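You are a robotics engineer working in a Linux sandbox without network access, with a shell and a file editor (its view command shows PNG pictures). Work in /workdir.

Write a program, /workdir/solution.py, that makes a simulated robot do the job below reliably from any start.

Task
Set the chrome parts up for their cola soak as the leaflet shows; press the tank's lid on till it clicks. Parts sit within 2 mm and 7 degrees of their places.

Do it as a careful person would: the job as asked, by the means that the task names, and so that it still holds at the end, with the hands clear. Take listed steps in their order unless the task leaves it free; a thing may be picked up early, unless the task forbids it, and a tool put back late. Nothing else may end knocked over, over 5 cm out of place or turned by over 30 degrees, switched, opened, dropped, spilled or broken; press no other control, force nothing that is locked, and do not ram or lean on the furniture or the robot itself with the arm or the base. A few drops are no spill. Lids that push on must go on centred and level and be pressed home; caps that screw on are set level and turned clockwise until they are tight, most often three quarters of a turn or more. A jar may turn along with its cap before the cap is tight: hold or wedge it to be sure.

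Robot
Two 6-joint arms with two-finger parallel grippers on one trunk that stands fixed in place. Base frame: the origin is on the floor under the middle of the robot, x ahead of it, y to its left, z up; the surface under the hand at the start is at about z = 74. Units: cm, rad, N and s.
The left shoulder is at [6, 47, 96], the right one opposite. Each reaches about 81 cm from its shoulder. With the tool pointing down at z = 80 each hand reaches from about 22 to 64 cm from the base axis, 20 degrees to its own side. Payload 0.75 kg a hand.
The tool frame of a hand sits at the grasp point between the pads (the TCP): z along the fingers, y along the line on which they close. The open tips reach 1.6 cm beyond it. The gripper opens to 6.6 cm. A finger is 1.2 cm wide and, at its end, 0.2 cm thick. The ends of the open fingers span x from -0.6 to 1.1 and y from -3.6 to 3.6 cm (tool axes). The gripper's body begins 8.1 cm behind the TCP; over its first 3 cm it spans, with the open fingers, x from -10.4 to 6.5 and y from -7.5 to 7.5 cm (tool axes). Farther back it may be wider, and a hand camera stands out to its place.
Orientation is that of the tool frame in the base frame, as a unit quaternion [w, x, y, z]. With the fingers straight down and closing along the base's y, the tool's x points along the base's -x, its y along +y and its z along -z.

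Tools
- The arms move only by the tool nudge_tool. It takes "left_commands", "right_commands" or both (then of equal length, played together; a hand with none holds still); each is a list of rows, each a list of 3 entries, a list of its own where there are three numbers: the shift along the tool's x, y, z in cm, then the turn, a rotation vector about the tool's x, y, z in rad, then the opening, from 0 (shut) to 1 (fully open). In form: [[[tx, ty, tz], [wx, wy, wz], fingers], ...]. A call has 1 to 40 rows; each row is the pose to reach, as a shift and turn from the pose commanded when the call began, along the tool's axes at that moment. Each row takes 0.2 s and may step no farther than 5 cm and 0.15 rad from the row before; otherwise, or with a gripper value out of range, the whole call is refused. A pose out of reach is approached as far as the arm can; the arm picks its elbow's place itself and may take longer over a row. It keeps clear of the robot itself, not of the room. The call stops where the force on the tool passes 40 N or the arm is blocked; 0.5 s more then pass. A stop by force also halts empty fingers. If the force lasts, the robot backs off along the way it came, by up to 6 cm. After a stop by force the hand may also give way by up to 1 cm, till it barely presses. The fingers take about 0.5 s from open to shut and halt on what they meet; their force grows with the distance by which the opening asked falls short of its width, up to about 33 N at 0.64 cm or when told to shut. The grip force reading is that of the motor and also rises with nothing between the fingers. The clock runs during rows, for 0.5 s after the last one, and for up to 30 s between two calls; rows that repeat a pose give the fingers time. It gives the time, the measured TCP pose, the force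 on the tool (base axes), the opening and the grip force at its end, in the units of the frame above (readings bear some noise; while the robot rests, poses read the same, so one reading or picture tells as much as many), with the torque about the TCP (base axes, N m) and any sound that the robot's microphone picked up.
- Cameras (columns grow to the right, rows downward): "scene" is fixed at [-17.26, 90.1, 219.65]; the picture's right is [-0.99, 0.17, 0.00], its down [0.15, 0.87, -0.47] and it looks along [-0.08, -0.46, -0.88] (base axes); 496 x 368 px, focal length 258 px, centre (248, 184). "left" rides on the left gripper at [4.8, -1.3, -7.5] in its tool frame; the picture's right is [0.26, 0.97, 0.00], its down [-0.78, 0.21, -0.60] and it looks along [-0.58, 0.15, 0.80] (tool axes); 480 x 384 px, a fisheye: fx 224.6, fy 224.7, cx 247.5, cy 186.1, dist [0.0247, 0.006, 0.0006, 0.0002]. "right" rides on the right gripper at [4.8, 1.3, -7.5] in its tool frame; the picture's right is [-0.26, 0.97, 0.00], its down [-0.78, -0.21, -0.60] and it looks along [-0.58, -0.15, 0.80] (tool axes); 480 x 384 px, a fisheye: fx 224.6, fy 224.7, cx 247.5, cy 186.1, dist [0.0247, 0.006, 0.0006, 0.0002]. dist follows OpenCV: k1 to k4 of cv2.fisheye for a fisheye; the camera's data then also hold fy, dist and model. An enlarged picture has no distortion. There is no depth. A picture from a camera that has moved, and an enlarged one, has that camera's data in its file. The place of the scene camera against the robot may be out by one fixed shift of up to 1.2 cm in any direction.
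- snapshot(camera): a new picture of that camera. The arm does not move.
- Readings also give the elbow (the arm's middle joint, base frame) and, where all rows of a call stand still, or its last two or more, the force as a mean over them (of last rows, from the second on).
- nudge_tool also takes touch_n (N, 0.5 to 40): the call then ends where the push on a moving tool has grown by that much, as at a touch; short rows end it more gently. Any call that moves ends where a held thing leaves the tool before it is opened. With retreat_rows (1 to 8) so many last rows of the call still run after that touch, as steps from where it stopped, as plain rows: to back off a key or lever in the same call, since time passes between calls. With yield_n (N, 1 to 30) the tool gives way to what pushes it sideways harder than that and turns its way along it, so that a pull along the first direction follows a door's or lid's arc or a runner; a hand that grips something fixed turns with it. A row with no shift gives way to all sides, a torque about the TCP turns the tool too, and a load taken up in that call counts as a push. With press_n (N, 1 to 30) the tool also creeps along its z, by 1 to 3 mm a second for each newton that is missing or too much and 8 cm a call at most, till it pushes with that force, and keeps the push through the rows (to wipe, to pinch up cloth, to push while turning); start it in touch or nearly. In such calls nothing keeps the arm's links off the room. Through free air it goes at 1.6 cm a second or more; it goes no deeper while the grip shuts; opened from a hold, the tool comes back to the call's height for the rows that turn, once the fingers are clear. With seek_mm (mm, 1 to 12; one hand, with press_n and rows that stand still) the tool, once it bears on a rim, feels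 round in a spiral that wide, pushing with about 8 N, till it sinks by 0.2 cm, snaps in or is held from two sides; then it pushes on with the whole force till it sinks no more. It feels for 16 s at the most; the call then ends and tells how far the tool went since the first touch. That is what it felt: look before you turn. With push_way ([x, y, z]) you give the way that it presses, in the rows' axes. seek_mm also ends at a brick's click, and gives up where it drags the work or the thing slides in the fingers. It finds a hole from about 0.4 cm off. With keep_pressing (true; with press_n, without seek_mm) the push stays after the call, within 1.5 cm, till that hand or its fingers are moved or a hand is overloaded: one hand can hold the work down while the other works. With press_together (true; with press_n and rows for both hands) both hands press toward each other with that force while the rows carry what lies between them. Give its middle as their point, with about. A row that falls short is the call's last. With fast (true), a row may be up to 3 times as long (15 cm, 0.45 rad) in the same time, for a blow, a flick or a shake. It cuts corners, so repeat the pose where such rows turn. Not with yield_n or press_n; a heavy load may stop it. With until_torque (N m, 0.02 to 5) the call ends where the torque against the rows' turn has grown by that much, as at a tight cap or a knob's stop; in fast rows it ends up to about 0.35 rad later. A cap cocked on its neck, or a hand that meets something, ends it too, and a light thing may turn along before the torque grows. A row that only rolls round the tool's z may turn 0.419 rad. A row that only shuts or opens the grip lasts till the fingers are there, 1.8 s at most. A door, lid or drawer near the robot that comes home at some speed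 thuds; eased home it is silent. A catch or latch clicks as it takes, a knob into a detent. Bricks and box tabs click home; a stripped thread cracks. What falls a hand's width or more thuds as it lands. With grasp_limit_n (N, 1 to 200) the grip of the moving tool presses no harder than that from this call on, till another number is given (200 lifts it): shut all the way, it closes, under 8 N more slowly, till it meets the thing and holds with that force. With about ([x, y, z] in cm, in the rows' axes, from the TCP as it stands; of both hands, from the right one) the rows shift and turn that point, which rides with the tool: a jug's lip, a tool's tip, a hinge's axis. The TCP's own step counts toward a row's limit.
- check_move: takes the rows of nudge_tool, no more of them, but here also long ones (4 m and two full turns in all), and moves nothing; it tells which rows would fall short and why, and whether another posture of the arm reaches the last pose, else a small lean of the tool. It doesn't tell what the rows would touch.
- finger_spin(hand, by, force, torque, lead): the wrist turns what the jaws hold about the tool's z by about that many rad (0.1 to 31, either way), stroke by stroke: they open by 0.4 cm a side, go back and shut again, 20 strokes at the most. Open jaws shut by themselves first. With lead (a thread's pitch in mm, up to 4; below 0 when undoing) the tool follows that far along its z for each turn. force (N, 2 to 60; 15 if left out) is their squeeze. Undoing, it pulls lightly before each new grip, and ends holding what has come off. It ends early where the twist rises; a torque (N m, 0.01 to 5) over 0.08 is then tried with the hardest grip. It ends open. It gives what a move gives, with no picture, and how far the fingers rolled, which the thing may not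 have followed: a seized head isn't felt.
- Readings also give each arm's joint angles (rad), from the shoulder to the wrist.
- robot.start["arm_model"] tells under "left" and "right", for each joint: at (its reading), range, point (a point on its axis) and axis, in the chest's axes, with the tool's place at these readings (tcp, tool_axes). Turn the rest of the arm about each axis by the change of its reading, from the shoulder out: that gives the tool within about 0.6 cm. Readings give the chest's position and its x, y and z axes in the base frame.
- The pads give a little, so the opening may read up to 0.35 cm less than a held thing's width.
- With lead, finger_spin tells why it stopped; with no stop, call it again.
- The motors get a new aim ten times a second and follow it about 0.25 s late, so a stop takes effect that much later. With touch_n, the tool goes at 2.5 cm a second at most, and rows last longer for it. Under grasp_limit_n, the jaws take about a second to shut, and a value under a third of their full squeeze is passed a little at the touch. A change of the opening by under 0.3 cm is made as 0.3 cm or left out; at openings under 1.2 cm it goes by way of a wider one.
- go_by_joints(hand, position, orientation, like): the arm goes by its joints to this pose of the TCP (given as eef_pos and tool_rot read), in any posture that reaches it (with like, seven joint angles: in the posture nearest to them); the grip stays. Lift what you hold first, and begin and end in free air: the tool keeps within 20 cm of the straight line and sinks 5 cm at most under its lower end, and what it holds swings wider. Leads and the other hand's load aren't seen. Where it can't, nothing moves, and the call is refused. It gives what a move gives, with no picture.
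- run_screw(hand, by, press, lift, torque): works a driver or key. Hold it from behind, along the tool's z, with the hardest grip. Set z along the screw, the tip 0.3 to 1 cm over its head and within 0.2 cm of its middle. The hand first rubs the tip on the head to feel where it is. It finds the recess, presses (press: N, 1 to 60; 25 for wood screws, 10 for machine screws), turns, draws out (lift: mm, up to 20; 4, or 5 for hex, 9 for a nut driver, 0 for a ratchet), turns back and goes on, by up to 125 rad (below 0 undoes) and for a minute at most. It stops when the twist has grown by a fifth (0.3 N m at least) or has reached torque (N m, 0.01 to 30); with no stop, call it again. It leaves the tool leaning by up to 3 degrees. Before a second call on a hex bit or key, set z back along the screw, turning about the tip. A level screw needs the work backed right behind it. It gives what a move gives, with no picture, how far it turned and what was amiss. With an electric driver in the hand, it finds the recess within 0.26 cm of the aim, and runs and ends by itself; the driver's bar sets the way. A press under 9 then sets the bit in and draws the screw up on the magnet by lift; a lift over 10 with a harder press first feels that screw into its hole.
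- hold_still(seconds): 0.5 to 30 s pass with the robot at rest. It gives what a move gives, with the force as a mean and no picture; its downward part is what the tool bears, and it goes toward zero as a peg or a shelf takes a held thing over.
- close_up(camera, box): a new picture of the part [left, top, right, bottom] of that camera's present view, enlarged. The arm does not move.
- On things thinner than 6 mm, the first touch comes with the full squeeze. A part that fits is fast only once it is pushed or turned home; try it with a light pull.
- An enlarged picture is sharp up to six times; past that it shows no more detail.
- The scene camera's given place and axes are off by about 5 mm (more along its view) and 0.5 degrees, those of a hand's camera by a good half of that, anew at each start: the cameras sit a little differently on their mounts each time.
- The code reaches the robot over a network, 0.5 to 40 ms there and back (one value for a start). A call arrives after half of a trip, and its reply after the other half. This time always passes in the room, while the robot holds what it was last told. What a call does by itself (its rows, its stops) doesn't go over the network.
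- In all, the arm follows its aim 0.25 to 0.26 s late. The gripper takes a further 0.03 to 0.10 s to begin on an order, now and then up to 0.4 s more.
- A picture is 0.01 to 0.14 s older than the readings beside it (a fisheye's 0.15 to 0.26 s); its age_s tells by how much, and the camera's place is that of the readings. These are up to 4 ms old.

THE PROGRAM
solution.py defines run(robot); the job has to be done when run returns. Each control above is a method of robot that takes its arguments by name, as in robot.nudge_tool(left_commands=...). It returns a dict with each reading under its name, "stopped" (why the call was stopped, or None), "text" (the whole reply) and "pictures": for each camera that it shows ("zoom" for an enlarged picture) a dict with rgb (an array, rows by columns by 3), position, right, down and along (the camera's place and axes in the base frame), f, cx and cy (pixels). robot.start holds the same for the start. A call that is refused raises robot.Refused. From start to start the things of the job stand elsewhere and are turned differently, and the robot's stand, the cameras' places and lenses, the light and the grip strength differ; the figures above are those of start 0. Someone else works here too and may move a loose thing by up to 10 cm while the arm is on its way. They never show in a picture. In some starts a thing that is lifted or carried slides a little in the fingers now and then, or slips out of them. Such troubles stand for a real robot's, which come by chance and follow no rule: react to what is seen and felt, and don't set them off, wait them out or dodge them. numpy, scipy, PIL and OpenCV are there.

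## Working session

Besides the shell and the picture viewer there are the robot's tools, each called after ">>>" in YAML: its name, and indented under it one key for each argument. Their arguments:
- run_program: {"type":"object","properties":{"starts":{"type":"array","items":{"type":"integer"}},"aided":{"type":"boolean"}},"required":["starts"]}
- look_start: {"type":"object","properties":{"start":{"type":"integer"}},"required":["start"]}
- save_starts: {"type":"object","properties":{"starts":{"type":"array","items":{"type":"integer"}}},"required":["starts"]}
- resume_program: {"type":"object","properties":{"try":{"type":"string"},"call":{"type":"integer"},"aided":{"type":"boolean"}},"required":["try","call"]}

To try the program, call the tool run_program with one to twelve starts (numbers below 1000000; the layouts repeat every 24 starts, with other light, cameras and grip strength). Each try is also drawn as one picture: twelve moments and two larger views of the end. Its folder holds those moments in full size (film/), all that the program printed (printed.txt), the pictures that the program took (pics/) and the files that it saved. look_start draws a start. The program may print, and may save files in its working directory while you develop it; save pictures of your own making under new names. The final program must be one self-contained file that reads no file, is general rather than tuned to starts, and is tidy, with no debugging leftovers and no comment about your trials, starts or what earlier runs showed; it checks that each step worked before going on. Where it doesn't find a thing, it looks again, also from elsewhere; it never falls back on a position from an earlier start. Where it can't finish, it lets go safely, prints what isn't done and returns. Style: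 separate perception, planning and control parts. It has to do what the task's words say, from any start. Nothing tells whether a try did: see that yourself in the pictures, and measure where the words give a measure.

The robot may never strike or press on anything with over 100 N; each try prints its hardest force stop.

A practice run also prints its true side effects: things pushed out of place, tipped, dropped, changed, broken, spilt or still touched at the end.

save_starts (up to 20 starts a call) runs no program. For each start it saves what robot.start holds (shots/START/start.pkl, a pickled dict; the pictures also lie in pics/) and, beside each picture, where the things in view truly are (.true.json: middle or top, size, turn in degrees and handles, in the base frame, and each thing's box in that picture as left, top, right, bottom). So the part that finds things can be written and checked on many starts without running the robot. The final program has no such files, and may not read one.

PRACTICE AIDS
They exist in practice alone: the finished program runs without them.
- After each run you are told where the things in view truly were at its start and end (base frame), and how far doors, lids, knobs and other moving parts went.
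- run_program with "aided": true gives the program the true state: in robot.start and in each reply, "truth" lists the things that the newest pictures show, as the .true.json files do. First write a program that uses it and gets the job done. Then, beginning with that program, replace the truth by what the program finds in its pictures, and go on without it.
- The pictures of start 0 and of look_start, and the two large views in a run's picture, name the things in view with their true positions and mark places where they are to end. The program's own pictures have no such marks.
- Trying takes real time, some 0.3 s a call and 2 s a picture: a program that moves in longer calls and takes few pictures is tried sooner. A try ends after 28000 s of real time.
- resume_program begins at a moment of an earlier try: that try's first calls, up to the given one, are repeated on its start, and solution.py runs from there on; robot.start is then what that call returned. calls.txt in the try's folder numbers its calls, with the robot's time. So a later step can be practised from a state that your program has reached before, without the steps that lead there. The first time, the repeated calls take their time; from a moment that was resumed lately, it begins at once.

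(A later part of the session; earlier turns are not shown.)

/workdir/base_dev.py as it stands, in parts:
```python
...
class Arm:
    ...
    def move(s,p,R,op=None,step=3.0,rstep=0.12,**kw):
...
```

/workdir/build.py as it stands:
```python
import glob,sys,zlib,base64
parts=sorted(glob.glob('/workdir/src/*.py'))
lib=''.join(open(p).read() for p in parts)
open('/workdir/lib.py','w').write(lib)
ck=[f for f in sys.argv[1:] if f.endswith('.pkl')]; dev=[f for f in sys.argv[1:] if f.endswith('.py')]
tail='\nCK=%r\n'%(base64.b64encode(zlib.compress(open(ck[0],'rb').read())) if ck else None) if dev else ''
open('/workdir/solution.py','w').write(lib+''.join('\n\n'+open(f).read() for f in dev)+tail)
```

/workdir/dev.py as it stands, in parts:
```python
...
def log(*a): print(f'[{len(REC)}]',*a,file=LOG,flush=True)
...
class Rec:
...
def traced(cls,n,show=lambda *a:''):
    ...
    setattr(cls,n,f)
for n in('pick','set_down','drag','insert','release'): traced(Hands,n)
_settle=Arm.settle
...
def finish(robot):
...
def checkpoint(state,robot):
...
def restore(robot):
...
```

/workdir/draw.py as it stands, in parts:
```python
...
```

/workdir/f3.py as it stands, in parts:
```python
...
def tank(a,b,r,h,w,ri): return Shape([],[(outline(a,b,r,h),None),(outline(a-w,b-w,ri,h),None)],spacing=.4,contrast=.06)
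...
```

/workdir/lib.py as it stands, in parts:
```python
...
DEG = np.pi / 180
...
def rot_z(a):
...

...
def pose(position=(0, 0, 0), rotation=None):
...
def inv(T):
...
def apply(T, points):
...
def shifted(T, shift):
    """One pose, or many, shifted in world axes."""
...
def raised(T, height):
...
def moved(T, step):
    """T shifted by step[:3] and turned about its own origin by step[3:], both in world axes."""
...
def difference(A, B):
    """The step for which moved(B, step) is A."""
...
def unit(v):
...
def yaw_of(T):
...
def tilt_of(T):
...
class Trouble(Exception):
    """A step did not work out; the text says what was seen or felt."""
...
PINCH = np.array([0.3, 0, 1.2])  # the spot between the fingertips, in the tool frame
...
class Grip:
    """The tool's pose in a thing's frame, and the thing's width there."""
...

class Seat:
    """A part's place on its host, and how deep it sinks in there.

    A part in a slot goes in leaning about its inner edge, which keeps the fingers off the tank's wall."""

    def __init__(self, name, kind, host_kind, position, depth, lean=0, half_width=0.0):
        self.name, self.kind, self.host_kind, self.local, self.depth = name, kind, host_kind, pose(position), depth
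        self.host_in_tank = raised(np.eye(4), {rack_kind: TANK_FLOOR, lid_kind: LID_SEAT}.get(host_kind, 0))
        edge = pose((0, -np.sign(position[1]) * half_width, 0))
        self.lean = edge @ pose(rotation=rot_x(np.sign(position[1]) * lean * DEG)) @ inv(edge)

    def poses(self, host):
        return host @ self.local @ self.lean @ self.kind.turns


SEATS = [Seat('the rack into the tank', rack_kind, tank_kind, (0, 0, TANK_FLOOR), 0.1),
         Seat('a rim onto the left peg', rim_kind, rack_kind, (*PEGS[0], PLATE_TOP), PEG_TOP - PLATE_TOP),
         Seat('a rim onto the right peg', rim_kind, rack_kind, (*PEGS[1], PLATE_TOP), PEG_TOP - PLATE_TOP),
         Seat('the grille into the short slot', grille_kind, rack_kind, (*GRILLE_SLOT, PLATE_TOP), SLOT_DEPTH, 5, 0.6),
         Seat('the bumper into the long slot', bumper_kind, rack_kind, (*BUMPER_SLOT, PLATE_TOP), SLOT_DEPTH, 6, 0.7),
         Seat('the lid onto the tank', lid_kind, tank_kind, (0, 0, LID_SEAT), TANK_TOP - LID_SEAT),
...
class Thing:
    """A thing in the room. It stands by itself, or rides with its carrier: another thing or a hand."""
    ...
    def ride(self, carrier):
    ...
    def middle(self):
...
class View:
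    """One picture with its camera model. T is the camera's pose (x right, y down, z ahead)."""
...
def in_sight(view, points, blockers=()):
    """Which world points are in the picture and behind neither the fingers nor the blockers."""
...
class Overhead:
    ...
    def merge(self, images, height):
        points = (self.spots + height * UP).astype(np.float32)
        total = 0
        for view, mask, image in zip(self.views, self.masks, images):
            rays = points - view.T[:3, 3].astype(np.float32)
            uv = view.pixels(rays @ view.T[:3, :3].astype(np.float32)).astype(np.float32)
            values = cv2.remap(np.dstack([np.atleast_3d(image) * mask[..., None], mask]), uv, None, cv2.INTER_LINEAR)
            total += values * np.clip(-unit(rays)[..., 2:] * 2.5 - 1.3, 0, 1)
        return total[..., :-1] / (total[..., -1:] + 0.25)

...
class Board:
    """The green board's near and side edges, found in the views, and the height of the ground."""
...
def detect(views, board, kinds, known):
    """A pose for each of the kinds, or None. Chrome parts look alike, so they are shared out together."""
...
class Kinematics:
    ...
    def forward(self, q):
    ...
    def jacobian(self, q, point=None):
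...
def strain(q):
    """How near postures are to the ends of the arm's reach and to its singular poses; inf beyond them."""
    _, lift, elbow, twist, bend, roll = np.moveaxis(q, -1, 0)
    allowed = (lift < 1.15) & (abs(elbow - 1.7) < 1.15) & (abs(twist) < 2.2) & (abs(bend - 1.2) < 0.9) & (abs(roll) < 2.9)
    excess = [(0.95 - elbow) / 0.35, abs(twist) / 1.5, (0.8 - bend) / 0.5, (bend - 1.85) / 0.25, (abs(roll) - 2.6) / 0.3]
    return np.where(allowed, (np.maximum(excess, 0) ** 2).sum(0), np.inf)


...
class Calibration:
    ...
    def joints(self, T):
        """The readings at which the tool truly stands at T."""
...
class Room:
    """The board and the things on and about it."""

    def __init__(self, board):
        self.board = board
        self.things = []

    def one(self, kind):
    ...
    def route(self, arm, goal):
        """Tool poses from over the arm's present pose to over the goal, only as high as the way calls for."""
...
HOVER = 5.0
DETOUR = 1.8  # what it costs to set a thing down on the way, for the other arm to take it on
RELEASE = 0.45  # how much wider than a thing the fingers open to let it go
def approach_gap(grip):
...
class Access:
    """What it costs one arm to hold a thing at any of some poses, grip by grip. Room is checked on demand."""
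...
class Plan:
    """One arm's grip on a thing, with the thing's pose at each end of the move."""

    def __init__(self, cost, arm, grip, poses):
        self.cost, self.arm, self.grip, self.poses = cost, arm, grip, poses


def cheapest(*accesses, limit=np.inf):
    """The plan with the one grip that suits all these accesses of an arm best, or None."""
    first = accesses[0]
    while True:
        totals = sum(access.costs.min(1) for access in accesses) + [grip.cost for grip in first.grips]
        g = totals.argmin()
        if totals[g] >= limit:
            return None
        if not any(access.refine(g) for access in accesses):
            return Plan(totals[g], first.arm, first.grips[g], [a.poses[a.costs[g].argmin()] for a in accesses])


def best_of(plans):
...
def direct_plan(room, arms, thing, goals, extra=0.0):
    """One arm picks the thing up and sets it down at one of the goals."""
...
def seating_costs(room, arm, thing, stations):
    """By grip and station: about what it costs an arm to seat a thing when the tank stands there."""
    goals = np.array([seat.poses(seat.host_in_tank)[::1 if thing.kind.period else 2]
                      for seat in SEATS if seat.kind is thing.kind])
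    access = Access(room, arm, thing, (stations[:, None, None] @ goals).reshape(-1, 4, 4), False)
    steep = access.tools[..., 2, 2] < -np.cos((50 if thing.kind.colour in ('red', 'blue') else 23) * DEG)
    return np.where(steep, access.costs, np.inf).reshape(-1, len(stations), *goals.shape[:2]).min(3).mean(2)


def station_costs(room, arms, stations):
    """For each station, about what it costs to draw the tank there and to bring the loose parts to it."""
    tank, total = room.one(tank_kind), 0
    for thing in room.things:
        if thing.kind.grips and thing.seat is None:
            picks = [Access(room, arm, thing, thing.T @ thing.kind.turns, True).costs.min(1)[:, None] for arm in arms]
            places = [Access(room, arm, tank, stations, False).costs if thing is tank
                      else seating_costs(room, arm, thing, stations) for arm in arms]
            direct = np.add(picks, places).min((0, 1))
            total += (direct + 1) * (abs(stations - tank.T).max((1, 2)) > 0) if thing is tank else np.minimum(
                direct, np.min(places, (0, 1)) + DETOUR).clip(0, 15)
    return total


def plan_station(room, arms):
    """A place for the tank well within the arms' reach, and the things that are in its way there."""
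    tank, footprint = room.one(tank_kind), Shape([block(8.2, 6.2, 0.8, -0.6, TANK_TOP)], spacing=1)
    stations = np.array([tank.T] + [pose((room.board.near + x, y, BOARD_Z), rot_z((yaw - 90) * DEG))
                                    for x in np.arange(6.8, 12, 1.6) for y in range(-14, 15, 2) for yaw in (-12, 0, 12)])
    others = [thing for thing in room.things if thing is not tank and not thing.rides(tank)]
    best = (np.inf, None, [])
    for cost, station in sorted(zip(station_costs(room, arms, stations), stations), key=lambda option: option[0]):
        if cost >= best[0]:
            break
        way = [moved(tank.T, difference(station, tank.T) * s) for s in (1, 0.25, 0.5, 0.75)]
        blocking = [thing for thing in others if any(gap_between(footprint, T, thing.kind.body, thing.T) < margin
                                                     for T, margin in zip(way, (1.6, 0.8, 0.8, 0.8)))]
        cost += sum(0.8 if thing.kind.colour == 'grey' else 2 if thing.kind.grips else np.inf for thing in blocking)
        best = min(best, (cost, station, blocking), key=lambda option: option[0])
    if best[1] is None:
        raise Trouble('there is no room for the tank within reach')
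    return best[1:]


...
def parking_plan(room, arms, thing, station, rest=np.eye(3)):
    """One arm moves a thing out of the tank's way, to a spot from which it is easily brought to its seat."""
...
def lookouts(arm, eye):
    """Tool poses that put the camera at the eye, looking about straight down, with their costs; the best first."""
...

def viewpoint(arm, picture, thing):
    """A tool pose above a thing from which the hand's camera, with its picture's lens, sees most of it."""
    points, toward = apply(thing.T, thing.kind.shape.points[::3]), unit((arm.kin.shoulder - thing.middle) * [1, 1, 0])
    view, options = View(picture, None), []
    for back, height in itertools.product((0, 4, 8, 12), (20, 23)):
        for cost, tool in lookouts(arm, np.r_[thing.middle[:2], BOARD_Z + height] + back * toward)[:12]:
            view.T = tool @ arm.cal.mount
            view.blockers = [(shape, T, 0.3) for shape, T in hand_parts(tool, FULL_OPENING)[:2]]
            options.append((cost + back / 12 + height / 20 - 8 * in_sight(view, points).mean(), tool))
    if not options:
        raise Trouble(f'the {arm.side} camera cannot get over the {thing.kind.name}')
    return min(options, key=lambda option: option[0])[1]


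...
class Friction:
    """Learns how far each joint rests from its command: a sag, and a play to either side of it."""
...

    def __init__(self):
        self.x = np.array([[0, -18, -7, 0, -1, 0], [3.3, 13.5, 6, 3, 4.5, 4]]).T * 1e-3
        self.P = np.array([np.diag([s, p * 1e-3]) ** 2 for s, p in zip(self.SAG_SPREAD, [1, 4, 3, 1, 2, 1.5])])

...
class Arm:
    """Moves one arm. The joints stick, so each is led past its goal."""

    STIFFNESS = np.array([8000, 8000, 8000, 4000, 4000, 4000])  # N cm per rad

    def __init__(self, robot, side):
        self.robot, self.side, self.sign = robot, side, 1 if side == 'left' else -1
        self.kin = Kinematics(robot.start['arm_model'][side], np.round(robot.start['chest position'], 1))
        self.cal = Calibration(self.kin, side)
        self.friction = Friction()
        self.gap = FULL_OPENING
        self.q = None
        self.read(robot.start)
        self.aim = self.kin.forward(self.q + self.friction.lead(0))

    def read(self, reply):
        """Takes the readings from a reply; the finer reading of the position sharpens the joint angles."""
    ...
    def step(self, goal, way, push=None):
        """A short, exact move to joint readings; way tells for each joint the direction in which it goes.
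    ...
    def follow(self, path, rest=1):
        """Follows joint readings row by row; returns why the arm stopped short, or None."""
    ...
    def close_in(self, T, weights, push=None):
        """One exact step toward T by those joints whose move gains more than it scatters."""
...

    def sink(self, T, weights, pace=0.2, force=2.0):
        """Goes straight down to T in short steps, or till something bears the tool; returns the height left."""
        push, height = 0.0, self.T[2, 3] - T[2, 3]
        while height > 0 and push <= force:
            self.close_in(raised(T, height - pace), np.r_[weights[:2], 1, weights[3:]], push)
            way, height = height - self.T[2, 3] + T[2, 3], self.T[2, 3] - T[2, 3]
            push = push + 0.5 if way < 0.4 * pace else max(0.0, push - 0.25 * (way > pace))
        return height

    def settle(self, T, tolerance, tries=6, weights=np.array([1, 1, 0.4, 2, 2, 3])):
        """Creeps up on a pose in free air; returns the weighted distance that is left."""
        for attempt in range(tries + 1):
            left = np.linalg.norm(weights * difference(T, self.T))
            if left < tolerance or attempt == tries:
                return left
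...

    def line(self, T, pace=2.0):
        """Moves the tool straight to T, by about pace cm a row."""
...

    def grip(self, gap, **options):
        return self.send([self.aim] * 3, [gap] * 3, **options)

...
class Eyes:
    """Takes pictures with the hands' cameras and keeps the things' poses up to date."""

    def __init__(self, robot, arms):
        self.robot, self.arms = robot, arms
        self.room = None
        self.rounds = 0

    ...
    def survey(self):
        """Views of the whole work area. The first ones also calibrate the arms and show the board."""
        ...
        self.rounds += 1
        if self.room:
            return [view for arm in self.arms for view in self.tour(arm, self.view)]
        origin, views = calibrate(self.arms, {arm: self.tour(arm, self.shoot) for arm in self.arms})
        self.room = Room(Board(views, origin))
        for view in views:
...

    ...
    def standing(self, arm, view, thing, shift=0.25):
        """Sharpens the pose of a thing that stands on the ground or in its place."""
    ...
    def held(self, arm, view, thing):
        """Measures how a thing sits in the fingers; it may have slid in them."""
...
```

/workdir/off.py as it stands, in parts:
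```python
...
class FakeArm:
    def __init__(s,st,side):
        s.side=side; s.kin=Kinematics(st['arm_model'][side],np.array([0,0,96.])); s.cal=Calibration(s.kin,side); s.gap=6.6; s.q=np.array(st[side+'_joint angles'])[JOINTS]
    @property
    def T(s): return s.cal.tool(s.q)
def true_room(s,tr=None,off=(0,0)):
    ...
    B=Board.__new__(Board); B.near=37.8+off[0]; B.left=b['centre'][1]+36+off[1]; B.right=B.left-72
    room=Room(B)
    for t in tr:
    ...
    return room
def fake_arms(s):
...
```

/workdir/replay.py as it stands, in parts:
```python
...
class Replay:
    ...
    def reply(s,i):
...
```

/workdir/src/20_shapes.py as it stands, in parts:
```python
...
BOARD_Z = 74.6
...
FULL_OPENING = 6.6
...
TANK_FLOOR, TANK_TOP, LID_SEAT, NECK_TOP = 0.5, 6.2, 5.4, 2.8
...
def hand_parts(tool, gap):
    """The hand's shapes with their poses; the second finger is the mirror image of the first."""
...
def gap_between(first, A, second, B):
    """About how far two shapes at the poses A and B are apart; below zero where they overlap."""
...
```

```bash
cd /workdir && grep -v anchor runs/018_start0/log.txt | tail -22 | cut -c1-260; python3 - <<'E'
from off import *
a=fake_arms(0)[0]; k=a.kin; print(k.upper,k.fore,k.hand,k.bend)
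for e in (.55,.7,.8,.9,1,1.1,1.3,1.6): print(e,round(np.sqrt(k.upper**2+k.fore**2+2*k.upper*k.fore*np.cos(e-k.bend)),1),end='; ')
for s in (16,15,17):
    print(); print([(t.kind.name,t.T[:2,3].round().tolist(),round(yaw_of(t.T)/DEG)) for t in true_room(s).things])
E
```

```text
[75] fit rack q0.65 seen 199 (0.3 0.1 -0.1 mm; -0.1 0.1 -0.0 deg)
[77] settle 0 0.19 (-0.4 -0.1 -4.7 mm; 0.1 0.5 -0.2 deg)
[81] settle 4 0.12 (0.0 0.7 -1.1 mm; 0.4 0.6 -0.1 deg)
[82] CHECKPOINT
[82] insert left rack 
[87] fit rack held q0.55 seen 121 (0.4 -0.9 -0.1 mm; -0.1 -0.8 -0.2 deg)
[88] settle 1 0.18 (0.5 -1.4 -0.9 mm; -0.0 -1.2 0.2 deg)
[92] settle 1 0.08 (-0.2 0.1 0.3 mm; 1.0 -0.4 -0.0 deg)
[94] fit rack held q0.54 seen 121 (-0.1 -0.1 -0.2 mm; 0.2 0.4 -0.1 deg)
[94] fit tank q0.53 seen 28 (-0.2 -0.7 -0.1 mm; -0.4 -0.4 -0.3 deg)
[95] settle 1 0.05 (-0.0 -0.4 0.3 mm; 0.4 -0.3 0.1 deg)
[102] sunk 0.18 -1.1 0.2 4.8 | -0.7 0.2 2.3 | -0.7 0.2 2.0 | -0.3 -0.2 2.0 p0.5 | -0.0 -0.3 1.9 p1.0 | 0.0 -0.5 1.9 p1.5 | 0.0 -0.5 1.8 p2.0
[104] fit rack held q0.53 seen 121 (-0.2 0.2 -0.1 mm; 0.2 0.4 -0.1 deg)
[104] fit tank q0.53 seen 26 (0.3 -0.1 -0.2 mm; 0.0 -0.2 -0.2 deg)
[104] RESULT rack (-0.3 -0.2 -0.0 mm; 0.7 0.3 0.0 deg)
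[104] release left rack tank
[110] fit tank q0.63 seen 65 (-0.2 -0.5 -0.1 mm; 0.4 0.6 0.2 deg)
[111] fit rack q0.62 seen 201 (-2.9 1.6 0.8 mm; 0.1 0.1 0.1 deg)
[111] AFTER rack [-0.1  -0.31  0.58]
[111] CHECKPOINT
[111] plan rim 0.4782469391819266
[111] pick rim left
30.58977116619214 29.997681577081924 19.982647472244512 0.19597142866890838
0.55 59.6; 0.7 58.7; 0.8 57.8; 0.9 56.9; 1 55.8; 1.1 54.5; 1.3 51.6; 1.6 46.3; 
[('rack', [58.0, 11.0], 93), ('rim', [37.0, 23.0], -10), ('rim', [44.0, -4.0], -93), ('grille', [38.0, 11.0], -51), ('bumper', [36.0, -23.0], 177), ('funnel', [34.0, -12.0], -63), ('lid', [61.0, -27.0], 177), ('tank', [58.0, -9.0], -90), ('funnel stand', [45.0, -30.0], -90)]

[('rack', [55.0, 30.0], -80), ('rim', [36.0, 37.0], 156), ('rim', [40.0, 29.0], 50), ('grille', [40.0, 8.0], -108), ('bumper', [36.0, -14.0], 127), ('funnel', [39.0, -3.0], -115), ('lid', [60.0, -18.0], -90), ('funnel stand', [45.0, -16.0], -90), ('tank', [58.0, 6.0], -90)]

[('rack', [36.0, 18.0], -96), ('rim', [53.0, 31.0], 106), ('rim', [50.0, 20.0], -27), ('grille', [62.0, 18.0], -80), ('bumper', [38.0, 3.0], 81), ('funnel', [28.0, -6.0], 61), ('lid', [60.0, -28.0], -90), ('funnel stand', [45.0, -26.0], -90), ('tank', [58.0, -4.0], -90)]
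```

```bash
cd /workdir && cat > c4.py <<'E'
from replay import *
import sys
R=Replay(sys.argv[1]); A={s:Arm(R,s) for s in('left','right')}; a0,b0=int(sys.argv[2]),int(sys.argv[3])
for i,(n,k,r) in enumerate(R.rec):
    if r is None or 'left_joint angles' not in r: continue
    old={s:a.q for s,a in A.items()}
    for a in A.values(): a.read(r)
    if a0<=i+1<=b0 and n not in('snapshot','close_up'):
        s=max(A,key=lambda s:abs(A[s].q-old[s]).sum()) if 'hand' not in k else k['hand']; a=A[s]
        d=difference(a.kin.forward(a.q),a.kin.forward(old[s]))
        print(i+1,n[:5],len(k.get(s+'_commands',[])),'d',(d*np.r_[10,10,10,57,57,57]).round(1),'dq',((a.q-old[s])*1e3).round().astype(int),'open',r[s+'_opening'],'F',r[s+'_force'])
E
python3 c4.py runs/018_start0 78 83;python3 c4.py runs/018_start0 100 109; python3 c4.py runs/017_start0 176 182;  python3 c4.py runs/017_start0 125 131
```

```text
78 go_by 0 d [ -3.    1.  -29.3   0.5   1.3   0.2] dq [  0  49   4   1 -28   0] open 2.58 F [-5.5, 1.6, 1.0]
79 go_by 0 d [ 2.3 -0.2  2.1 -0.2 -0.7 -0.1] dq [-1 -4  0 -1 -9 -2] open 2.58 F [2.0, -0.5, -2.3]
80 go_by 0 d [ 1.9 -1.4  5.5 -0.3 -0.6  0.1] dq [ 1 -7 -4  1  0  2] open 2.58 F [5.8, -1.9, -2.8]
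81 go_by 0 d [-0.6  1.5 -2.8  0.3 -0.  -0. ] dq [ 0 -1 11 -5 -9  0] open 2.58 F [4.5, -2.0, -0.5]
82 nudge 3 d [-1.2  0.2  0.   0.1  0.3 -0. ] dq [0 0 0 0 7 0] open 0.92 F [-3.2, 1.2, -0.8]
83 nudge 2 d [ 1.4  0.1 17.1  0.  -0.3 -0.1] dq [  0 -22 -16  -3  33   1] open 0.92 F [-0.1, -0.8, -3.3]
100 go_by 0 d [ 0.2 -0.1 -0.1 -0.  -0.   0. ] dq [ 0  1 -2  0  0  0] open 0.92 F [1.5, -0.9, 13.0]
101 go_by 0 d [ 0.1 -0.2  0.  -0.  -0.  -0. ] dq [ 0  0  1  0 -2  0] open 0.92 F [1.6, -1.8, 13.9]
102 go_by 0 d [ 0.   0.  -0.1 -0.  -0.  -0. ] dq [ 0  0  1  0 -1  0] open 0.92 F [1.4, -2.5, 14.6]
103 hold_ 0 d [0. 0. 0. 0. 0. 0.] dq [0 0 0 0 0 0] open 0.92 F [1.7, -1.9, 15.2]
105 nudge 3 d [-2.9  2.3 -9.5  0.6  0.8  0.2] dq [ 0 13  9  3 -5  2] open 1.43 F [1.6, -0.7, 1.9]
106 go_by 0 d [ 0.2 -0.4 22.1 -0.5 -0.3  0.1] dq [ -1 -40   1   2  28   0] open 1.39 F [3.2, -3.2, -1.5]
107 nudge 4 d [-1.6 -0.4 42.3  0.1  0.2 -0.9] dq [  2 -49 -50   1 102 -16] open 1.39 F [1.9, -2.6, -1.7]
108 nudge 3 d [ 0.5 -0.8  5.5 -0.1 -0.  -0.2] dq [  0  -1 -16   0  16  -3] open 6.6 F [1.2, -1.1, -0.8]
109 hold_ 0 d [ 0.  -0.1  0.3 -0.  -0.  -0. ] dq [0 0 0 0 0 0] open 6.6 F [1.7, -1.5, -1.0]
178 nudge 3 d [ -3.3   2.5 -16.    0.8   1.2   0.1] dq [-1 30  0  5 -5  0] open 4.05 F [-1.7, 2.3, 0.7]
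179 go_by 0 d [ 0.3 -0.9 22.  -0.4 -0.3  0. ] dq [  0 -40  -2   3  33  -2] open 4.05 F [2.0, -1.2, -2.8]
180 nudge 4 d [-1.7  0.1 42.6 -0.1  0.3 -0.2] dq [  0 -64 -27   7  94 -10] open 4.05 F [-0.2, -0.4, -2.3]
181 nudge 3 d [ 0.8 -0.6  3.9  0.  -0.   0. ] dq [  0   0 -13   0  13   0] open 6.6 F [-0.8, -0.1, -2.7]
182 hold_ 0 d [ 0.2 -0.1  0.5 -0.  -0.1  0. ] dq [ 0 -1  0  0  0  0] open 6.6 F [-0.8, -0.3, -2.8]
125 hold_ 0 d [ 0.1 -0.1  0.1  0.   0.  -0.1] dq [ 0  1 -2  0  1 -2] open 0.92 F [-6.8, 7.0, 9.3]
127 nudge 3 d [-1.8  0.4 -6.1  0.2  0.6  0.1] dq [ 0 12 -2  5  0  0] open 1.39 F [-1.2, 1.5, 1.3]
128 go_by 0 d [ 0.6 -0.8 22.2 -0.6 -0.5  0. ] dq [  0 -39   0   0  26   0] open 1.39 F [3.0, -2.6, -2.7]
129 nudge 4 d [-2.8  0.6 41.9  0.4  1.  -0.4] dq [  0 -38 -68   9 124 -12] open 1.39 F [1.2, -0.4, -3.3]
130 nudge 3 d [ 0.5 -1.1  3.5 -0.1 -0.4  0.1] dq [ 2 -3 -6 -3  3  3] open 6.6 F [-0.5, 0.3, -2.1]
131 hold_ 0 d [ 0.1 -0.2  0.5 -0.1 -0.  -0. ] dq [ 0 -1  0  0  0  0] open 6.6 F [0.2, 1.2, -0.9]
```

```bash
cd /workdir && cat > c5.py <<'E'
from replay import *
import sys
R=Replay(sys.argv[1]); A={s:Arm(R,s) for s in('left','right')}; a0,b0=int(sys.argv[2]),int(sys.argv[3])
for i,(n,k,r) in enumerate(R.rec):
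    if r is None or 'left_joint angles' not in r: continue
    for a in A.values(): a.read(r)
    if a0<=i+1<=b0 and n=='go_by_joints':
        s=k['hand']; a=A[s]; c=np.delete(k['like'],2); J=a.kin.jacobian(a.q)*np.r_[.01,.01,.01,1,1,1][:,None]
        print(i+1,'lead',((c-a.q)*1e3).round().astype(int),'tau',(-J.T@np.r_[r[s+'_force'],r[s+'_moment']]).round(2),'F',r[s+'_force'],'z',r[s+'_eef_pos'][2])
E
python3 c5.py runs/018_start0 78 107; python3 c5.py runs/017_start0 164 174
```

```text
78 lead [  0  -8 -11   0  -7  -2] tau [-0.37 -0.52 -1.45 -0.05 -1.25  0.02] F [-5.5, 1.6, 1.0] z 78.87
79 lead [  1 -46  -7   2  -8   0] tau [ 0.13 -1.04 -0.15  0.06  0.34  0.04] F [2.0, -0.5, -2.3] z 79.08
80 lead [ -1 -45  -3   0  -5   4] tau [ 0.24 -0.79  0.71  0.1   1.02 -0.01] F [5.8, -1.9, -2.8] z 79.63
81 lead [  0 -26  -8  -1   4  -2] tau [-0.09  0.54  1.25 -0.13  0.98 -0.02] F [4.5, -2.0, -0.5] z 79.34
88 lead [ -1 -10 -13  -2   4   0] tau [-0.13 -1.24 -1.86 -0.08 -1.23  0.01] F [-4.9, 4.8, -1.3] z 86.57
89 lead [  0 -11   5  -2  -8   1] tau [ 0.24  0.02  0.16  0.07  0.11 -0.03] F [1.0, -0.5, 0.0] z 84.79
90 lead [ 0 -7 -1 -3 -4  3] tau [-0.67  0.59  0.43 -0.19  0.08  0.04] F [-0.2, -1.4, 1.0] z 82.53
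91 lead [ 0 -8 -6  0 -3  5] tau [ 0.27  0.07 -0.01  0.07 -0.1   0.01] F [0.4, 0.3, 0.3] z 80.38
92 lead [ 0 -8 -6  2  0  4] tau [ 0.45 -0.   -0.38  0.23 -0.37  0.04] F [-0.7, 2.0, 0.5] z 80.22
95 lead [  1 -45   1   3  -4  -2] tau [ 0.53  0.23  2.24  0.18  2.04 -0.04] F [8.1, -7.2, -2.4] z 80.18
96 lead [ -1  -5 -11   1   2  -2] tau [ 0.34 -0.07 -0.37  0.14 -0.4   0.  ] F [-0.5, 1.4, 0.5] z 79.96
97 lead [ 1 -9 -5 -5 -7  5] tau [ 0.04  1.7   0.5  -0.1  -0.5  -0.  ] F [-0.7, 0.8, 3.8] z 79.72
98 lead [  0  -5  -5   1 -10  10] tau [ 0.04  1.49 -0.97 -0.07 -1.86  0.07] F [-5.2, 5.7, 5.4] z 79.69
99 lead [ 0 -1 -3  1 -8  7] tau [-0.19  3.09 -0.23  0.04 -1.87  0.08] F [-5.9, 5.9, 8.2] z 79.69
100 lead [ 0  2  0  1 -8  7] tau [ 0.22  7.13  3.69  0.25 -0.19  0.05] F [1.5, -0.9, 13.0] z 79.68
101 lead [ 0  6 -1  1  0  7] tau [-0.1   7.95  4.35  0.06  0.15  0.06] F [1.6, -1.8, 13.9] z 79.68
102 lead [ 0 10  1  2  0  7] tau [-0.45  8.35  4.6   0.07  0.16  0.05] F [1.4, -2.5, 14.6] z 79.67
106 lead [  1 -40  -6  -1   4  -2] tau [ 0.02 -0.02  0.99  0.08  1.05  0.04] F [3.2, -3.2, -1.5] z 80.94
164 lead [ 0 -8 -8 -1  1  1] tau [ 0.18 -0.12 -1.15 -0.01 -0.89  0.02] F [-3.3, 3.6, 1.1] z 79.53
165 lead [  0 -26  -7   2   1   1] tau [ 0.49 -0.69 -0.06  0.13  0.27 -0.02] F [1.5, -0.2, -1.7] z 79.52
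166 lead [  0 -26  -7   3   3   1] tau [-0.32 -0.37  0.08 -0.1   0.27  0.03] F [0.4, -1.1, -1.1] z 79.53
167 lead [  0 -26  -7   3   4   1] tau [-0.23 -0.54  0.24 -0.09  0.46 -0.  ] F [1.3, -1.8, -1.7] z 79.54
168 lead [  0 -26  -7   3   5   1] tau [-0.23 -0.56  0.13 -0.09  0.37  0.01] F [1.0, -1.5, -1.6] z 79.55
173 lead [ -1  22  -7   3 -11  -1] tau [-0.36  9.01  2.49  0.13 -2.04 -0.01] F [-6.4, 5.0, 19.9] z 79.17
```

```bash
cd /workdir && cat > ed.py <<'E'
def sub(f,a,b):
    f='/workdir/src/'+[x for x in __import__('os').listdir('/workdir/src') if x.startswith(f)][0] if f[:2].isdigit() else f
    s=open(f).read(); assert s.count(a)==1,(f,a,s.count(a)); open(f,'w').write(s.replace(a,b))
def between(f,a,b,new):
    f='/workdir/src/'+[x for x in __import__('os').listdir('/workdir/src') if x.startswith(f)][0] if f[:2].isdigit() else f
    s=open(f).read(); assert s.count(a)==1,(f,a,s.count(a)); i=s.index(a); j=s.index(b,i+1) if b else len(s); open(f,'w').write(s[:i]+new+s[j:])
E
python3 - <<'E'
from ed import *
sub('50','(0.95 - elbow) / 0.35','(1.02 - elbow) / 0.26')
sub('65',"(50 if thing.kind.colour in ('red', 'blue') else 23)","(23 if thing.kind.colour == 'grey' else 50)")
between('65',"            total += (direct + 1)","    return total",'''            if thing is tank:
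                total += (direct + 1) * (abs(stations - tank.T).max((1, 2)) > 0)
            else:
                detour = DETOUR * (1 if thing.kind.body.radius < 7 else 5)
                total += np.minimum(direct, np.min(places, (0, 1)) + detour).clip(0, 15)
''')
between('65',"        way = [moved(tank.T","        cost += sum(",'''        way = [moved(tank.T, difference(station, tank.T) * s) for s in (0.25, 0.5, 0.75)]
        blocking = [thing for thing in others
                    if any(gap_between(footprint, T, thing.kind.body, thing.T) < 0.8 for T in way)
                    or gap_between(footprint, station, thing.kind.body, thing.T) < (2.8 if thing.kind in SLOTTED else 1.5)]
''')
sub('65',"np.arange(6.8, 12, 1.6)","np.arange(6.5, 12, 1.6)")
sub('25',"\n\nclass Seat:","SLOTTED = (grille_kind, bumper_kind)\n\n\nclass Seat:")
sub('70',"STIFFNESS = np.array([8000, 8000, 8000, 4000, 4000, 4000])","STIFFNESS = np.array([35000, 35000, 35000, 12000, 12000, 12000])")
between('70',"    def sink(self","    def settle(",'''    def sink(self, T, weights, pace=0.2, force=4.5):
        """Goes straight down to T in short steps, or till something bears the tool; returns the height left."""
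        push, height = 0.0, self.T[2, 3] - T[2, 3]
        while height > 0 and push <= 2 * force:
            self.close_in(raised(T, height - pace), np.r_[weights[:2], 1, weights[3:]], push)
            way, height = height - self.T[2, 3] + T[2, 3], self.T[2, 3] - T[2, 3]
            if way < 0.4 * pace and push and self.force[2] > force:
                break
            push = push + 1.5 if way < 0.4 * pace else max(0.0, push - (way > pace))
        return height

''')
sub('70','''    def grip(self, gap, **options):
''','''    def relax(self):
        """Takes the lead off all joints, so that the tool stays where it is when the fingers move."""
        self.step(self.q, np.zeros(6), 0)

    def grip(self, gap, **options):
''')
E
python3 build.py; python3 p1.py | cut -c1-220
```

```text
0 st(44,8,12) drag l1.1 | rac l1.6/0.90 rim l0.5/1.13 rim l0.6/1.04 gri l0.3/1.17 bum l0.9/1.38 >r2.1(59,-22) >r2.1(59,-22) >r2.1(59,-22) lid r3.5/1.02 fun r1.2/1.03 5s
1 st(44,4,-12) drag r0.6 | rac l0.9/1.26 rim l0.6/1.00 rim l0.7/0.94 gri l1.3/0.97 bum r1.4/0.95 lid r2.0/0.93 fun r0.6/1.07 3s
2 st(44,6,0) park rim l0.9 park bum l0.9 drag r0.6 | >l3.2(31,22) rac l0.4/1.11 rim l0.5/1.13 rim l0.5/1.05 gri l0.3/1.02 bum l0.4/1.17 lid r2.8/0.98 fun l0.4/1.37 5s
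3 st(44,8,-12) park rac l2.2 park fun l0.9 drag l1.2 | rac l0.3/1.09 rim l0.5/1.21 rim l0.5/1.17 >r1.1(33,-2) gri l0.3/1.08 >r1.1(33,-8) bum l0.9/1.34 >r1.9(59,-22) >r1.8(59,-22) >r1.8(59,-22) lid r3.4/1.06 fun l0.2/1.16
4 st(44,2,12) park bum r0.9 drag l1.0 | rac l0.4/1.23 rim l0.7/1.08 rim l1.1/0.92 gri l1.3/0.97 bum l0.6/0.98 lid r1.2/1.02 fun r0.5/1.19 4s
5 st(44,2,0) park gri l0.9 drag r0.6 | rac l1.2/1.29 rim l0.8/1.03 rim l1.2/0.89 gri l1.0/0.93 bum r1.2/1.02 lid r1.7/1.01 fun r1.1/1.19 4s
6 st(44,4,0) park rim l0.9 park bum r1.2 drag l1.1 | rac l0.4/1.26 rim l0.5/1.02 rim l0.8/1.02 gri l0.7/1.05 bum r1.8/0.89 lid r2.3/1.11 fun r0.6/1.06 4s
7 st(44,6,-12) park fun l0.9 drag l1.2 | rac l0.5/1.26 rim l0.5/1.11 rim l2.2/1.18 gri l0.5/0.97 bum r2.6/0.80 lid r1.8/0.96 fun l0.2/1.21 3s
8 st(44,-6,12) park gri r1.1 park bum r0.9 drag r0.7 | rac l1.1/0.96 >l1.4(31,8) rim r0.5/1.07 >l2.1(31,10) rim r1.4/1.05 gri r0.5/0.97 bum r0.4/1.15 lid r0.6/1.15 fun r0.2/1.21 8s
9 st(44,4,-12) park gri r1.3 park fun l0.8 drag l0.6 | rac l2.6/1.13 rim l0.6/1.00 rim l0.7/0.94 gri l0.9/0.97 bum None lid r1.4/1.07 fun l0.2/1.14 6s
10 st(44,4,-12) park rac l1.1 park fun l1.1 drag l1.1 | rac l0.2/1.08 rim l0.6/1.00 rim l1.1/0.98 gri l1.3/0.97 bum r1.6/0.95 lid r2.2/0.85 fun l0.2/1.14 5s
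11 st(44,4,0) park rim r1.4 park gri l0.8 drag l0.5 | rac l1.1/0.99 rim l0.5/1.02 rim l0.8/1.02 gri l0.7/1.05 bum r1.8/0.89 lid r2.1/0.95 fun r0.6/1.06 5s
12 st(44,4,12) park rac l2.8 park gri l0.6 park bum l0.9 drag r0.4 | rac l1.1/1.45 rim l0.5/1.04 rim l0.7/1.05 gri l0.6/0.95 bum l0.4/1.06 lid r2.1/0.89 fun r1.6/1.05 6s
13 st(44,-6,12) park rim r1.1 park gri r1.0 drag r0.7 | rac l1.2/0.96 rim r0.5/1.07 >l1.5(31,8) rim r0.5/1.05 gri r0.5/0.97 bum l2.8/0.97 lid r0.4/1.06 fun r0.2/1.21 5s
14 st(44,0,-12) park gri l1.5 park bum r0.9 drag r0.7 | rac l0.9/1.08 rim l1.2/0.91 rim l2.9/0.82 gri r1.3/1.07 bum r0.8/1.02 lid r1.2/1.15 fun r0.4/1.07 5s
15 st(44,10,0) park gri l0.8 drag l0.6 | rac l0.2/1.30 rim l0.5/1.11 rim l0.6/1.26 gri l0.3/1.22 >r1.1(31,-10) bum l1.2/1.55 >r2.6(59,-18) >r2.6(59,-18) >r2.6(59,-18) lid r3.8/0.93 fun l0.3/1.40 8s
16 st(44,10,12) park rac l4.0 park rim r1.1 park gri l0.9 drag r0.8 | rac l1.2/1.02 rim l0.5/1.13 rim l0.6/1.15 gri l0.3/1.26 >r1.3(29,-5) bum l0.4/1.04 lid r2.6/0.92 fun l0.8/1.13 6s
17 st(48,6,-12) park bum l1.0 drag r0.6 | rac l0.6/0.99 rim l0.8/0.99 rim l1.1/0.87 >l1.8(59,18) gri l1.5/0.96 bum l0.5/1.00 >r1.8(59,-28) >r1.8(59,-28) >r1.8(59,-28) lid r3.3/1.02 fun l0.3/1.08 8s
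18 st(44,0,-12) park rim r1.7 park gri r0.9 drag l0.5 | rac l2.4/1.06 rim l1.3/0.91 rim l2.8/0.82 gri r1.3/1.07 bum l1.1/0.93 lid r1.5/0.97 fun l0.4/1.09 4s
19 st(44,6,12) park rim l0.7 drag l0.6 | rac l2.6/1.23 rim l0.5/1.15 rim l0.8/0.99 gri l0.3/1.07 bum l0.6/1.21 lid r1.8/0.98 fun l0.2/1.23 4s
20 st(44,2,12) park rim l1.3 park gri l1.1 drag r0.7 | rac l0.2/1.08 rim l0.7/1.08 rim l1.1/0.92 gri l0.7/1.01 bum l0.6/0.98 lid r1.2/1.02 fun r0.5/1.19 5s
21 st(44,6,-12) park rac r2.0 park gri l0.7 drag r0.6 | rac l0.2/1.08 rim l0.5/1.11 rim l0.5/1.07 gri l0.5/0.97 bum r2.6/0.80 lid r2.1/0.96 fun r1.0/1.11 4s
22 st(44,4,0) park bum l1.0 drag l0.5 | rac l0.3/1.14 rim l0.5/1.02 rim l0.8/1.02 gri l0.7/1.05 bum l0.4/1.06 lid r2.1/0.95 fun r1.4/1.10 4s
23 st(44,-8,-12) park rim r1.1 park gri r1.0 drag r0.5 | rac r1.5/1.59 rim r0.5/1.04 >l1.4(31,8) rim r0.5/1.13 gri r0.3/1.17 bum r0.4/1.27 lid r0.4/1.11 fun r0.2/1.17 5s
```

```bash
cd /workdir && cat > src/80_hands.py <<'E'


# ======================================================================================
# Control: picking, carrying and fitting
# ======================================================================================

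def weights_for(thing):
    """How much each error of a held thing's pose counts: three shifts and three turns."""
    radius = thing.kind.body.radius
    return np.array([1, 1, 0.4, 4, 4, 0.8 * radius * bool(thing.kind.period) + 0.5])


class Hands:
    """The skills of the two arms, each checked by the cameras and the readings."""

    def __init__(self, arms, eyes, room):
        self.arms, self.eyes, self.room = arms, eyes, room

    def travel(self, arm, goal):
        for other in self.arms:
            if other is not arm:
                other.park()
        vias = self.room.route(arm, goal)
        stopped = arm.line(vias[0]) if vias[0][2, 3] > arm.T[2, 3] + 0.5 else None
        stopped = stopped or arm.follow([arm.cal.joints(via) for via in vias[1:]])
        if stopped:
            raise Trouble(f'the {arm.side} arm was stopped on its way: {stopped}')
        arm.line(goal)

    def look_at(self, thing):
        """A view of a thing from above, by the arm that has the better one."""
        _, arm, tool = viewpoint(self.arms, thing)
        self.travel(arm, tool)
        return arm, self.eyes.view(arm)

    def check_grip(self, arm, thing):
        if abs(arm.opening - thing.width + 0.1) > min(0.55, 0.5 * thing.width + 0.1):
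            raise Trouble(f'the fingers stand at {arm.opening:.1f} cm, so they do not hold the {thing.kind.name}')

    def pick(self, thing, plan):
        arm, grip = plan.arm, inv(thing.T) @ plan.poses[0] @ plan.grip.T
        self.travel(arm, raised(thing.T @ grip, HOVER))
        self.eyes.standing(arm, self.eyes.view(arm), thing)
        tool = thing.T @ grip
        arm.grip(approach_gap(plan.grip))
        arm.line(raised(tool, 2.8))
        arm.settle(raised(tool, 2.8), 0.25, 2)
        arm.settle(tool, 0.14, 4, np.array([1, 1, 0.8, 2, 2, 3]))
        if np.linalg.norm(arm.T[:3, 3] - tool[:3, 3]) > 0.45:
            raise Trouble(f'the fingers did not get round the {thing.kind.name}')
        arm.relax()
        arm.grip(0)
        thing.width = plan.grip.width
        self.check_grip(arm, thing)
        thing.ride(arm)
        thing.seat, thing.local = None, shifted(thing.local, -Y * apply(thing.local @ grip, PINCH)[1])

    def release(self, arm, thing, host=None):
        arm.relax()
        arm.grip(min(FULL_OPENING, max(1.3, thing.width + RELEASE)))
        thing.ride(host)
        tool = arm.T
        arm.close_in(raised(tool, 2.0), np.array([1, 1, 0.4, 2, 2, 3]))
        arm.line(raised(tool, HOVER + 1.5))
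        arm.grip(FULL_OPENING)

    def regard(self, arm, thing, host=None):
        """Looks how a thing sits in the fingers, and where its host is."""
        self.check_grip(arm, thing)
        view = self.eyes.view(arm)
        self.eyes.held(arm, view, thing)
        if host:
            self.eyes.standing(arm, view, host, 0.15)

    def best_goal(self, arm, thing, goals):
        """Of some poses for the held thing, the one that suits its present grip best."""
        plan = cheapest(Access(self.room, arm, thing, goals, False, [Grip(inv(thing.local), thing.width)]))
        if plan is None:
            raise Trouble(f'the {thing.kind.name} cannot be set down as it is held')
        return plan.poses[0]

    def set_down(self, arm, thing, goal):
        self.travel(arm, raised(goal, 1.5) @ inv(thing.local))
        self.regard(arm, thing)
        weights = weights_for(thing) * [0.5, 0.5, 1, 1, 1, 0.3]
        arm.settle(raised(goal, 0.5) @ inv(thing.local), 0.1, 3, weights)
        arm.sink(raised(goal, -0.4) @ inv(thing.local), weights, force=3)
        self.release(arm, thing)
        thing.T = pose(np.r_[thing.T[:2, 3], goal[2, 3]], goal[:3, :3])
        self.eyes.standing(arm, self.eyes.view(arm), thing)

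    def drag(self, tank, station):
        plan = best_of(cheapest(Access(self.room, arm, tank, [tank.T], True),
                                Access(self.room, arm, tank, [station], False)) for arm in self.arms)
        if plan is None:
            raise Trouble('the tank is out of reach')
        arm = plan.arm
        self.pick(tank, plan)
        arm.line(raised(arm.T, 0.4))
        arm.line(raised(station, 0.4) @ inv(tank.local), 0.8)
        arm.settle(station @ inv(tank.local), 0.2, 2)
        self.release(arm, tank)
        tank.T = pose(np.r_[tank.T[:2, 3], BOARD_Z], rot_z(yaw_of(tank.T)))
        self.eyes.standing(*self.look_at(tank), tank, 0.5)

    def lower(self, arm, tool, weights):
        """Goes straight down through free air in exact steps."""
        drop = arm.T[2, 3] - tool[2, 3]
        for height in np.linspace(drop, 0, int(abs(drop) / 2.2) + 2)[1:]:
            arm.close_in(raised(tool, height), weights)

    def insert(self, arm, thing, seat):
        """Brings the held thing down into its seat."""
        host, weights = self.room.one(seat.host_kind), weights_for(thing)
        goal = inv(host.T) @ self.best_goal(arm, thing, seat.poses(host.T))

        def tool(height):
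            return raised(host.T @ goal, height) @ inv(thing.local)

        if np.linalg.norm(thing.T[:3, 3] - (host.T @ goal)[:3, 3]) > 0.6:
            hover = max(seat.depth + 2.5, BOARD_Z + TANK_TOP + 1.3 - (host.T @ goal)[2, 3])
            self.travel(arm, tool(hover))
            self.regard(arm, thing, None if thing.kind is rack_kind else host)
            arm.settle(tool(hover), 0.2, 2, weights)
            self.lower(arm, tool(seat.depth + 0.6), weights)
        for attempt in range(5):
            arm.settle(tool(seat.depth + 0.45), 0.1, 4, weights)
            self.regard(arm, thing, host)
            arm.settle(tool(seat.depth + 0.35), 0.06, 4, weights)
            arm.sink(tool(-0.3), weights)
            self.regard(arm, thing, host)
            if difference(thing.T, host.T @ goal)[2] < (0.45 if thing.kind is lid_kind else 0.25):
                return
        raise Trouble(f'the {thing.kind.name} does not go into its place')

    def press_home(self, arm, lid):
        """Presses the held lid down, harder and harder, till it clicks."""
        tool = arm.T
        for push in range(6, 40, 4):
            arm.close_in(raised(tool, arm.T[2, 3] - tool[2, 3]), weights_for(lid), push)
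            if 'click' in arm.reply['text']:
                return
        raise Trouble('the lid did not click')
E
cat > src/90_job.py <<'E'


# ======================================================================================
# The job
# ======================================================================================

KINDS = [rack_kind, lid_kind, funnel_kind, tank_kind, stand_kind, rim_kind, rim_kind, grille_kind, bumper_kind]


class Job:
    """Works through the leaflet's steps; after a trouble it takes stock anew and goes on from there."""

    def __init__(self, robot):
        self.arms = [Arm(robot, side) for side in ('left', 'right')]
        self.room = Room()
        self.eyes = Eyes(robot, self.arms, self.room)
        self.hands = Hands(self.arms, self.eyes, self.room)
        self.sure = self.stationed = False

    def open_seats(self):
        return [seat for seat in SEATS if all(thing.seat is not seat for thing in self.room.things)]

    def missing(self):
        kinds = list(KINDS)
        for thing in self.room.things:
            kinds.remove(thing.kind)
        return kinds

    def take_stock(self):
        room, tank = self.room, self.room.one(tank_kind)
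        room.things = [thing for thing in room.things if thing.seat in SEATS]
        if room.things:
            room.things.append(tank)
        views = []
        for _ in range(2):
            views += self.eyes.survey()
            kinds = self.missing()
            room.things += [Thing(kind, T) for kind, T in zip(kinds, detect(views, room.board, kinds, room.things))
                            if T is not None]
            if set(self.missing()) <= {stand_kind}:
                break
        tank = room.one(tank_kind)
        if tank is None:
            raise Trouble('the tank is not to be seen')
        if tank.T[0, 1] < 0:
            tank.T = tank.T @ pose(rotation=rot_z(np.pi))
        self.sure, self.stationed = True, False

    def park(self, thing, station):
        plan = parking_plan(self.room, self.arms, thing, station)
        if plan is None:
            raise Trouble(f'there is no way to move the {thing.kind.name} aside')
        self.hands.pick(thing, plan)
        self.hands.set_down(plan.arm, thing, plan.poses[1])

    def bring_tank(self):
        tank = self.room.one(tank_kind)
        station, blocking = plan_station(self.room, self.arms)
        if not np.allclose(station, tank.T):
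            for thing in blocking:
                self.park(thing, station)
            self.hands.drag(tank, station)
        self.stationed = True

    def fetch(self, seat):
        """Picks up a part for a seat, after moving it within the other arm's reach if need be."""
        room = self.room
        things = [thing for thing in room.things if thing.kind is seat.kind and thing.seat not in SEATS]
        if not things:
            raise Trouble(f'the {seat.kind.name} is not to be seen')
        for _ in range(3):
            plan = best_of(direct_plan(room, self.arms, thing, seat.poses(room.one(seat.host_kind).T)) for thing in things)
            detour = None if plan and plan.cost < 3 else best_of(
                parking_plan(room, self.arms, thing, room.one(tank_kind).T) for thing in things)
            if plan and not (detour and detour.cost + DETOUR < plan.cost):
                self.hands.pick(plan.thing, plan)
                return plan.arm, plan.thing
            if detour:
                self.hands.pick(detour.thing, detour)
                self.hands.set_down(detour.arm, detour.thing, detour.poses[1])
        raise Trouble(f'no hand can bring the {seat.kind.name} to its place')

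    def seat_held(self, arm, thing, seat):
        host = self.room.one(seat.host_kind)
        self.hands.insert(arm, thing, seat)
        if thing.kind is lid_kind:
            self.hands.press_home(arm, thing)
        self.hands.release(arm, thing, host)
        thing.local = min(seat.local @ thing.kind.turns, key=lambda T: np.linalg.norm(difference(T, thing.local)))
        view = self.eyes.view(arm)
        for seen in (host, thing):
            self.eyes.standing(arm, view, seen, 0.15)
        thing.seat = seat

    def next_step(self):
        if not self.sure:
            self.take_stock()
        elif not self.stationed:
            self.bring_tank()
        else:
            seat = self.open_seats()[0]
            self.seat_held(*self.fetch(seat), seat)

    def let_go(self):
        for arm in self.arms:
            for thing in self.room.things:
                if thing.carrier is arm:
                    self.hands.release(arm, thing)
            arm.grip(FULL_OPENING)

    def run(self):
        troubles = 0
        while self.open_seats() and troubles < 3:
            try:
                self.next_step()
            except Trouble as trouble:
                print('Trouble:', trouble)
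                troubles, self.sure = troubles + 1, False
                self.let_go()
        for arm in self.arms:
            arm.park()
        for seat in self.open_seats():
            print('Not done:', seat.name)


def run(robot):
    Job(robot).run()
E
python3 - <<'E'
from ed import *
sub('60','''    def __init__(self, board):
        self.board = board
''','''    def __init__(self):
        self.board = None
''')
sub('75','''    def __init__(self, robot, arms):
        self.robot, self.arms = robot, arms
        self.room = None
''','''    def __init__(self, robot, arms, room):
        self.robot, self.arms, self.room = robot, arms, room
''')
sub('75',"        if self.room:\n","        if self.room.board:\n")
sub('75',"self.room = Room(Board(views, origin))","self.room.board = Board(views, origin)")
sub('65','''    def __init__(self, cost, arm, grip, poses):
        self.cost, self.arm, self.grip, self.poses = cost, arm, grip, poses''','''    def __init__(self, cost, arm, thing, grip, poses):
        self.cost, self.arm, self.thing, self.grip, self.poses = cost, arm, thing, grip, poses''')
sub('65','''            return Plan(totals[g], first.arm, first.grips[g], [a.poses[a.costs[g].argmin()] for a in accesses])''','''            poses = [access.poses[access.costs[g].argmin()] for access in accesses]
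            return Plan(totals[g], first.arm, first.thing, first.grips[g], poses)''')
between('65',"def viewpoint(",None,'''def viewpoint(arms, thing):
    """The cost, the arm and the tool pose of the look from above that shows most of a thing."""
    points, options = apply(thing.T, thing.kind.shape.points[::3]), []
    for arm, back, height in itertools.product(arms, (0, 4, 8, 12), (20, 23)):
        view, toward = View(arm.lens, None), unit((arm.kin.shoulder - thing.middle) * [1, 1, 0])
        for cost, tool in lookouts(arm, np.r_[thing.middle[:2], BOARD_Z + height] + back * toward)[:12]:
            view.T = tool @ arm.cal.mount
            view.blockers = [(shape, T, 0.3) for shape, T in hand_parts(tool, FULL_OPENING)[:2]]
            options.append((cost + back / 12 + height / 20 - 8 * in_sight(view, points).mean(), arm, tool))
    if not options:
        raise Trouble(f'no camera can get over the {thing.kind.name}')
    return min(options, key=lambda option: option[0])
''')
sub('70',"        self.friction = Friction()\n","        self.friction = Friction()\n        self.lens = robot.start['pictures'][side]\n")
sub('off.py',"room=Room(B)","room=Room(); room.board=B")
sub('off.py',"s.gap=6.6;","s.gap=6.6; s.lens=st['pictures'][side]; s.sign=1 if side=='left' else -1;")
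sub('dev.py',"for n in('pick','set_down','drag','insert','release'): traced(Hands,n)","for n in('pick','set_down','drag','insert','release','press_home'): traced(Hands,n)\nfor n in('take_stock','bring_tank'): traced(Job,n)")
E
cat > t_a.py <<'E'
_print=print
def print(*a): _print(f'[{len(REC)}]',*a); log('PRINT',*a)
_ns=Job.next_step
def next_step(self):
    if getattr(self,'held',None): h,self.held=self.held,None; self.seat_held(*h)
    else: _ns(self)
    log('STATE',' '.join('%s(%.2f %.2f %.2f %.0f/%.0f)'%(t.kind.name[:3],*t.local[:3,3],yaw_of(t.local)/DEG,tilt_of(t.local)/DEG) for t in self.room.things if t.seat or not self.stationed)); checkpoint(self,self.eyes.robot)
Job.next_step=next_step
_fetch=Job.fetch
def fetch(self,seat):
    r=_fetch(self,seat); self.held=(*r,seat); checkpoint(self,self.eyes.robot); self.held=None; return r
Job.fetch=fetch
def run(robot):
    robot=Rec(robot)
    try: (restore(robot) if CK else Job(robot)).run()
    finally: finish(robot)
E
python3 build.py dev.py t_a.py && python3 -c "import solution"
```

```text
(no output)
```

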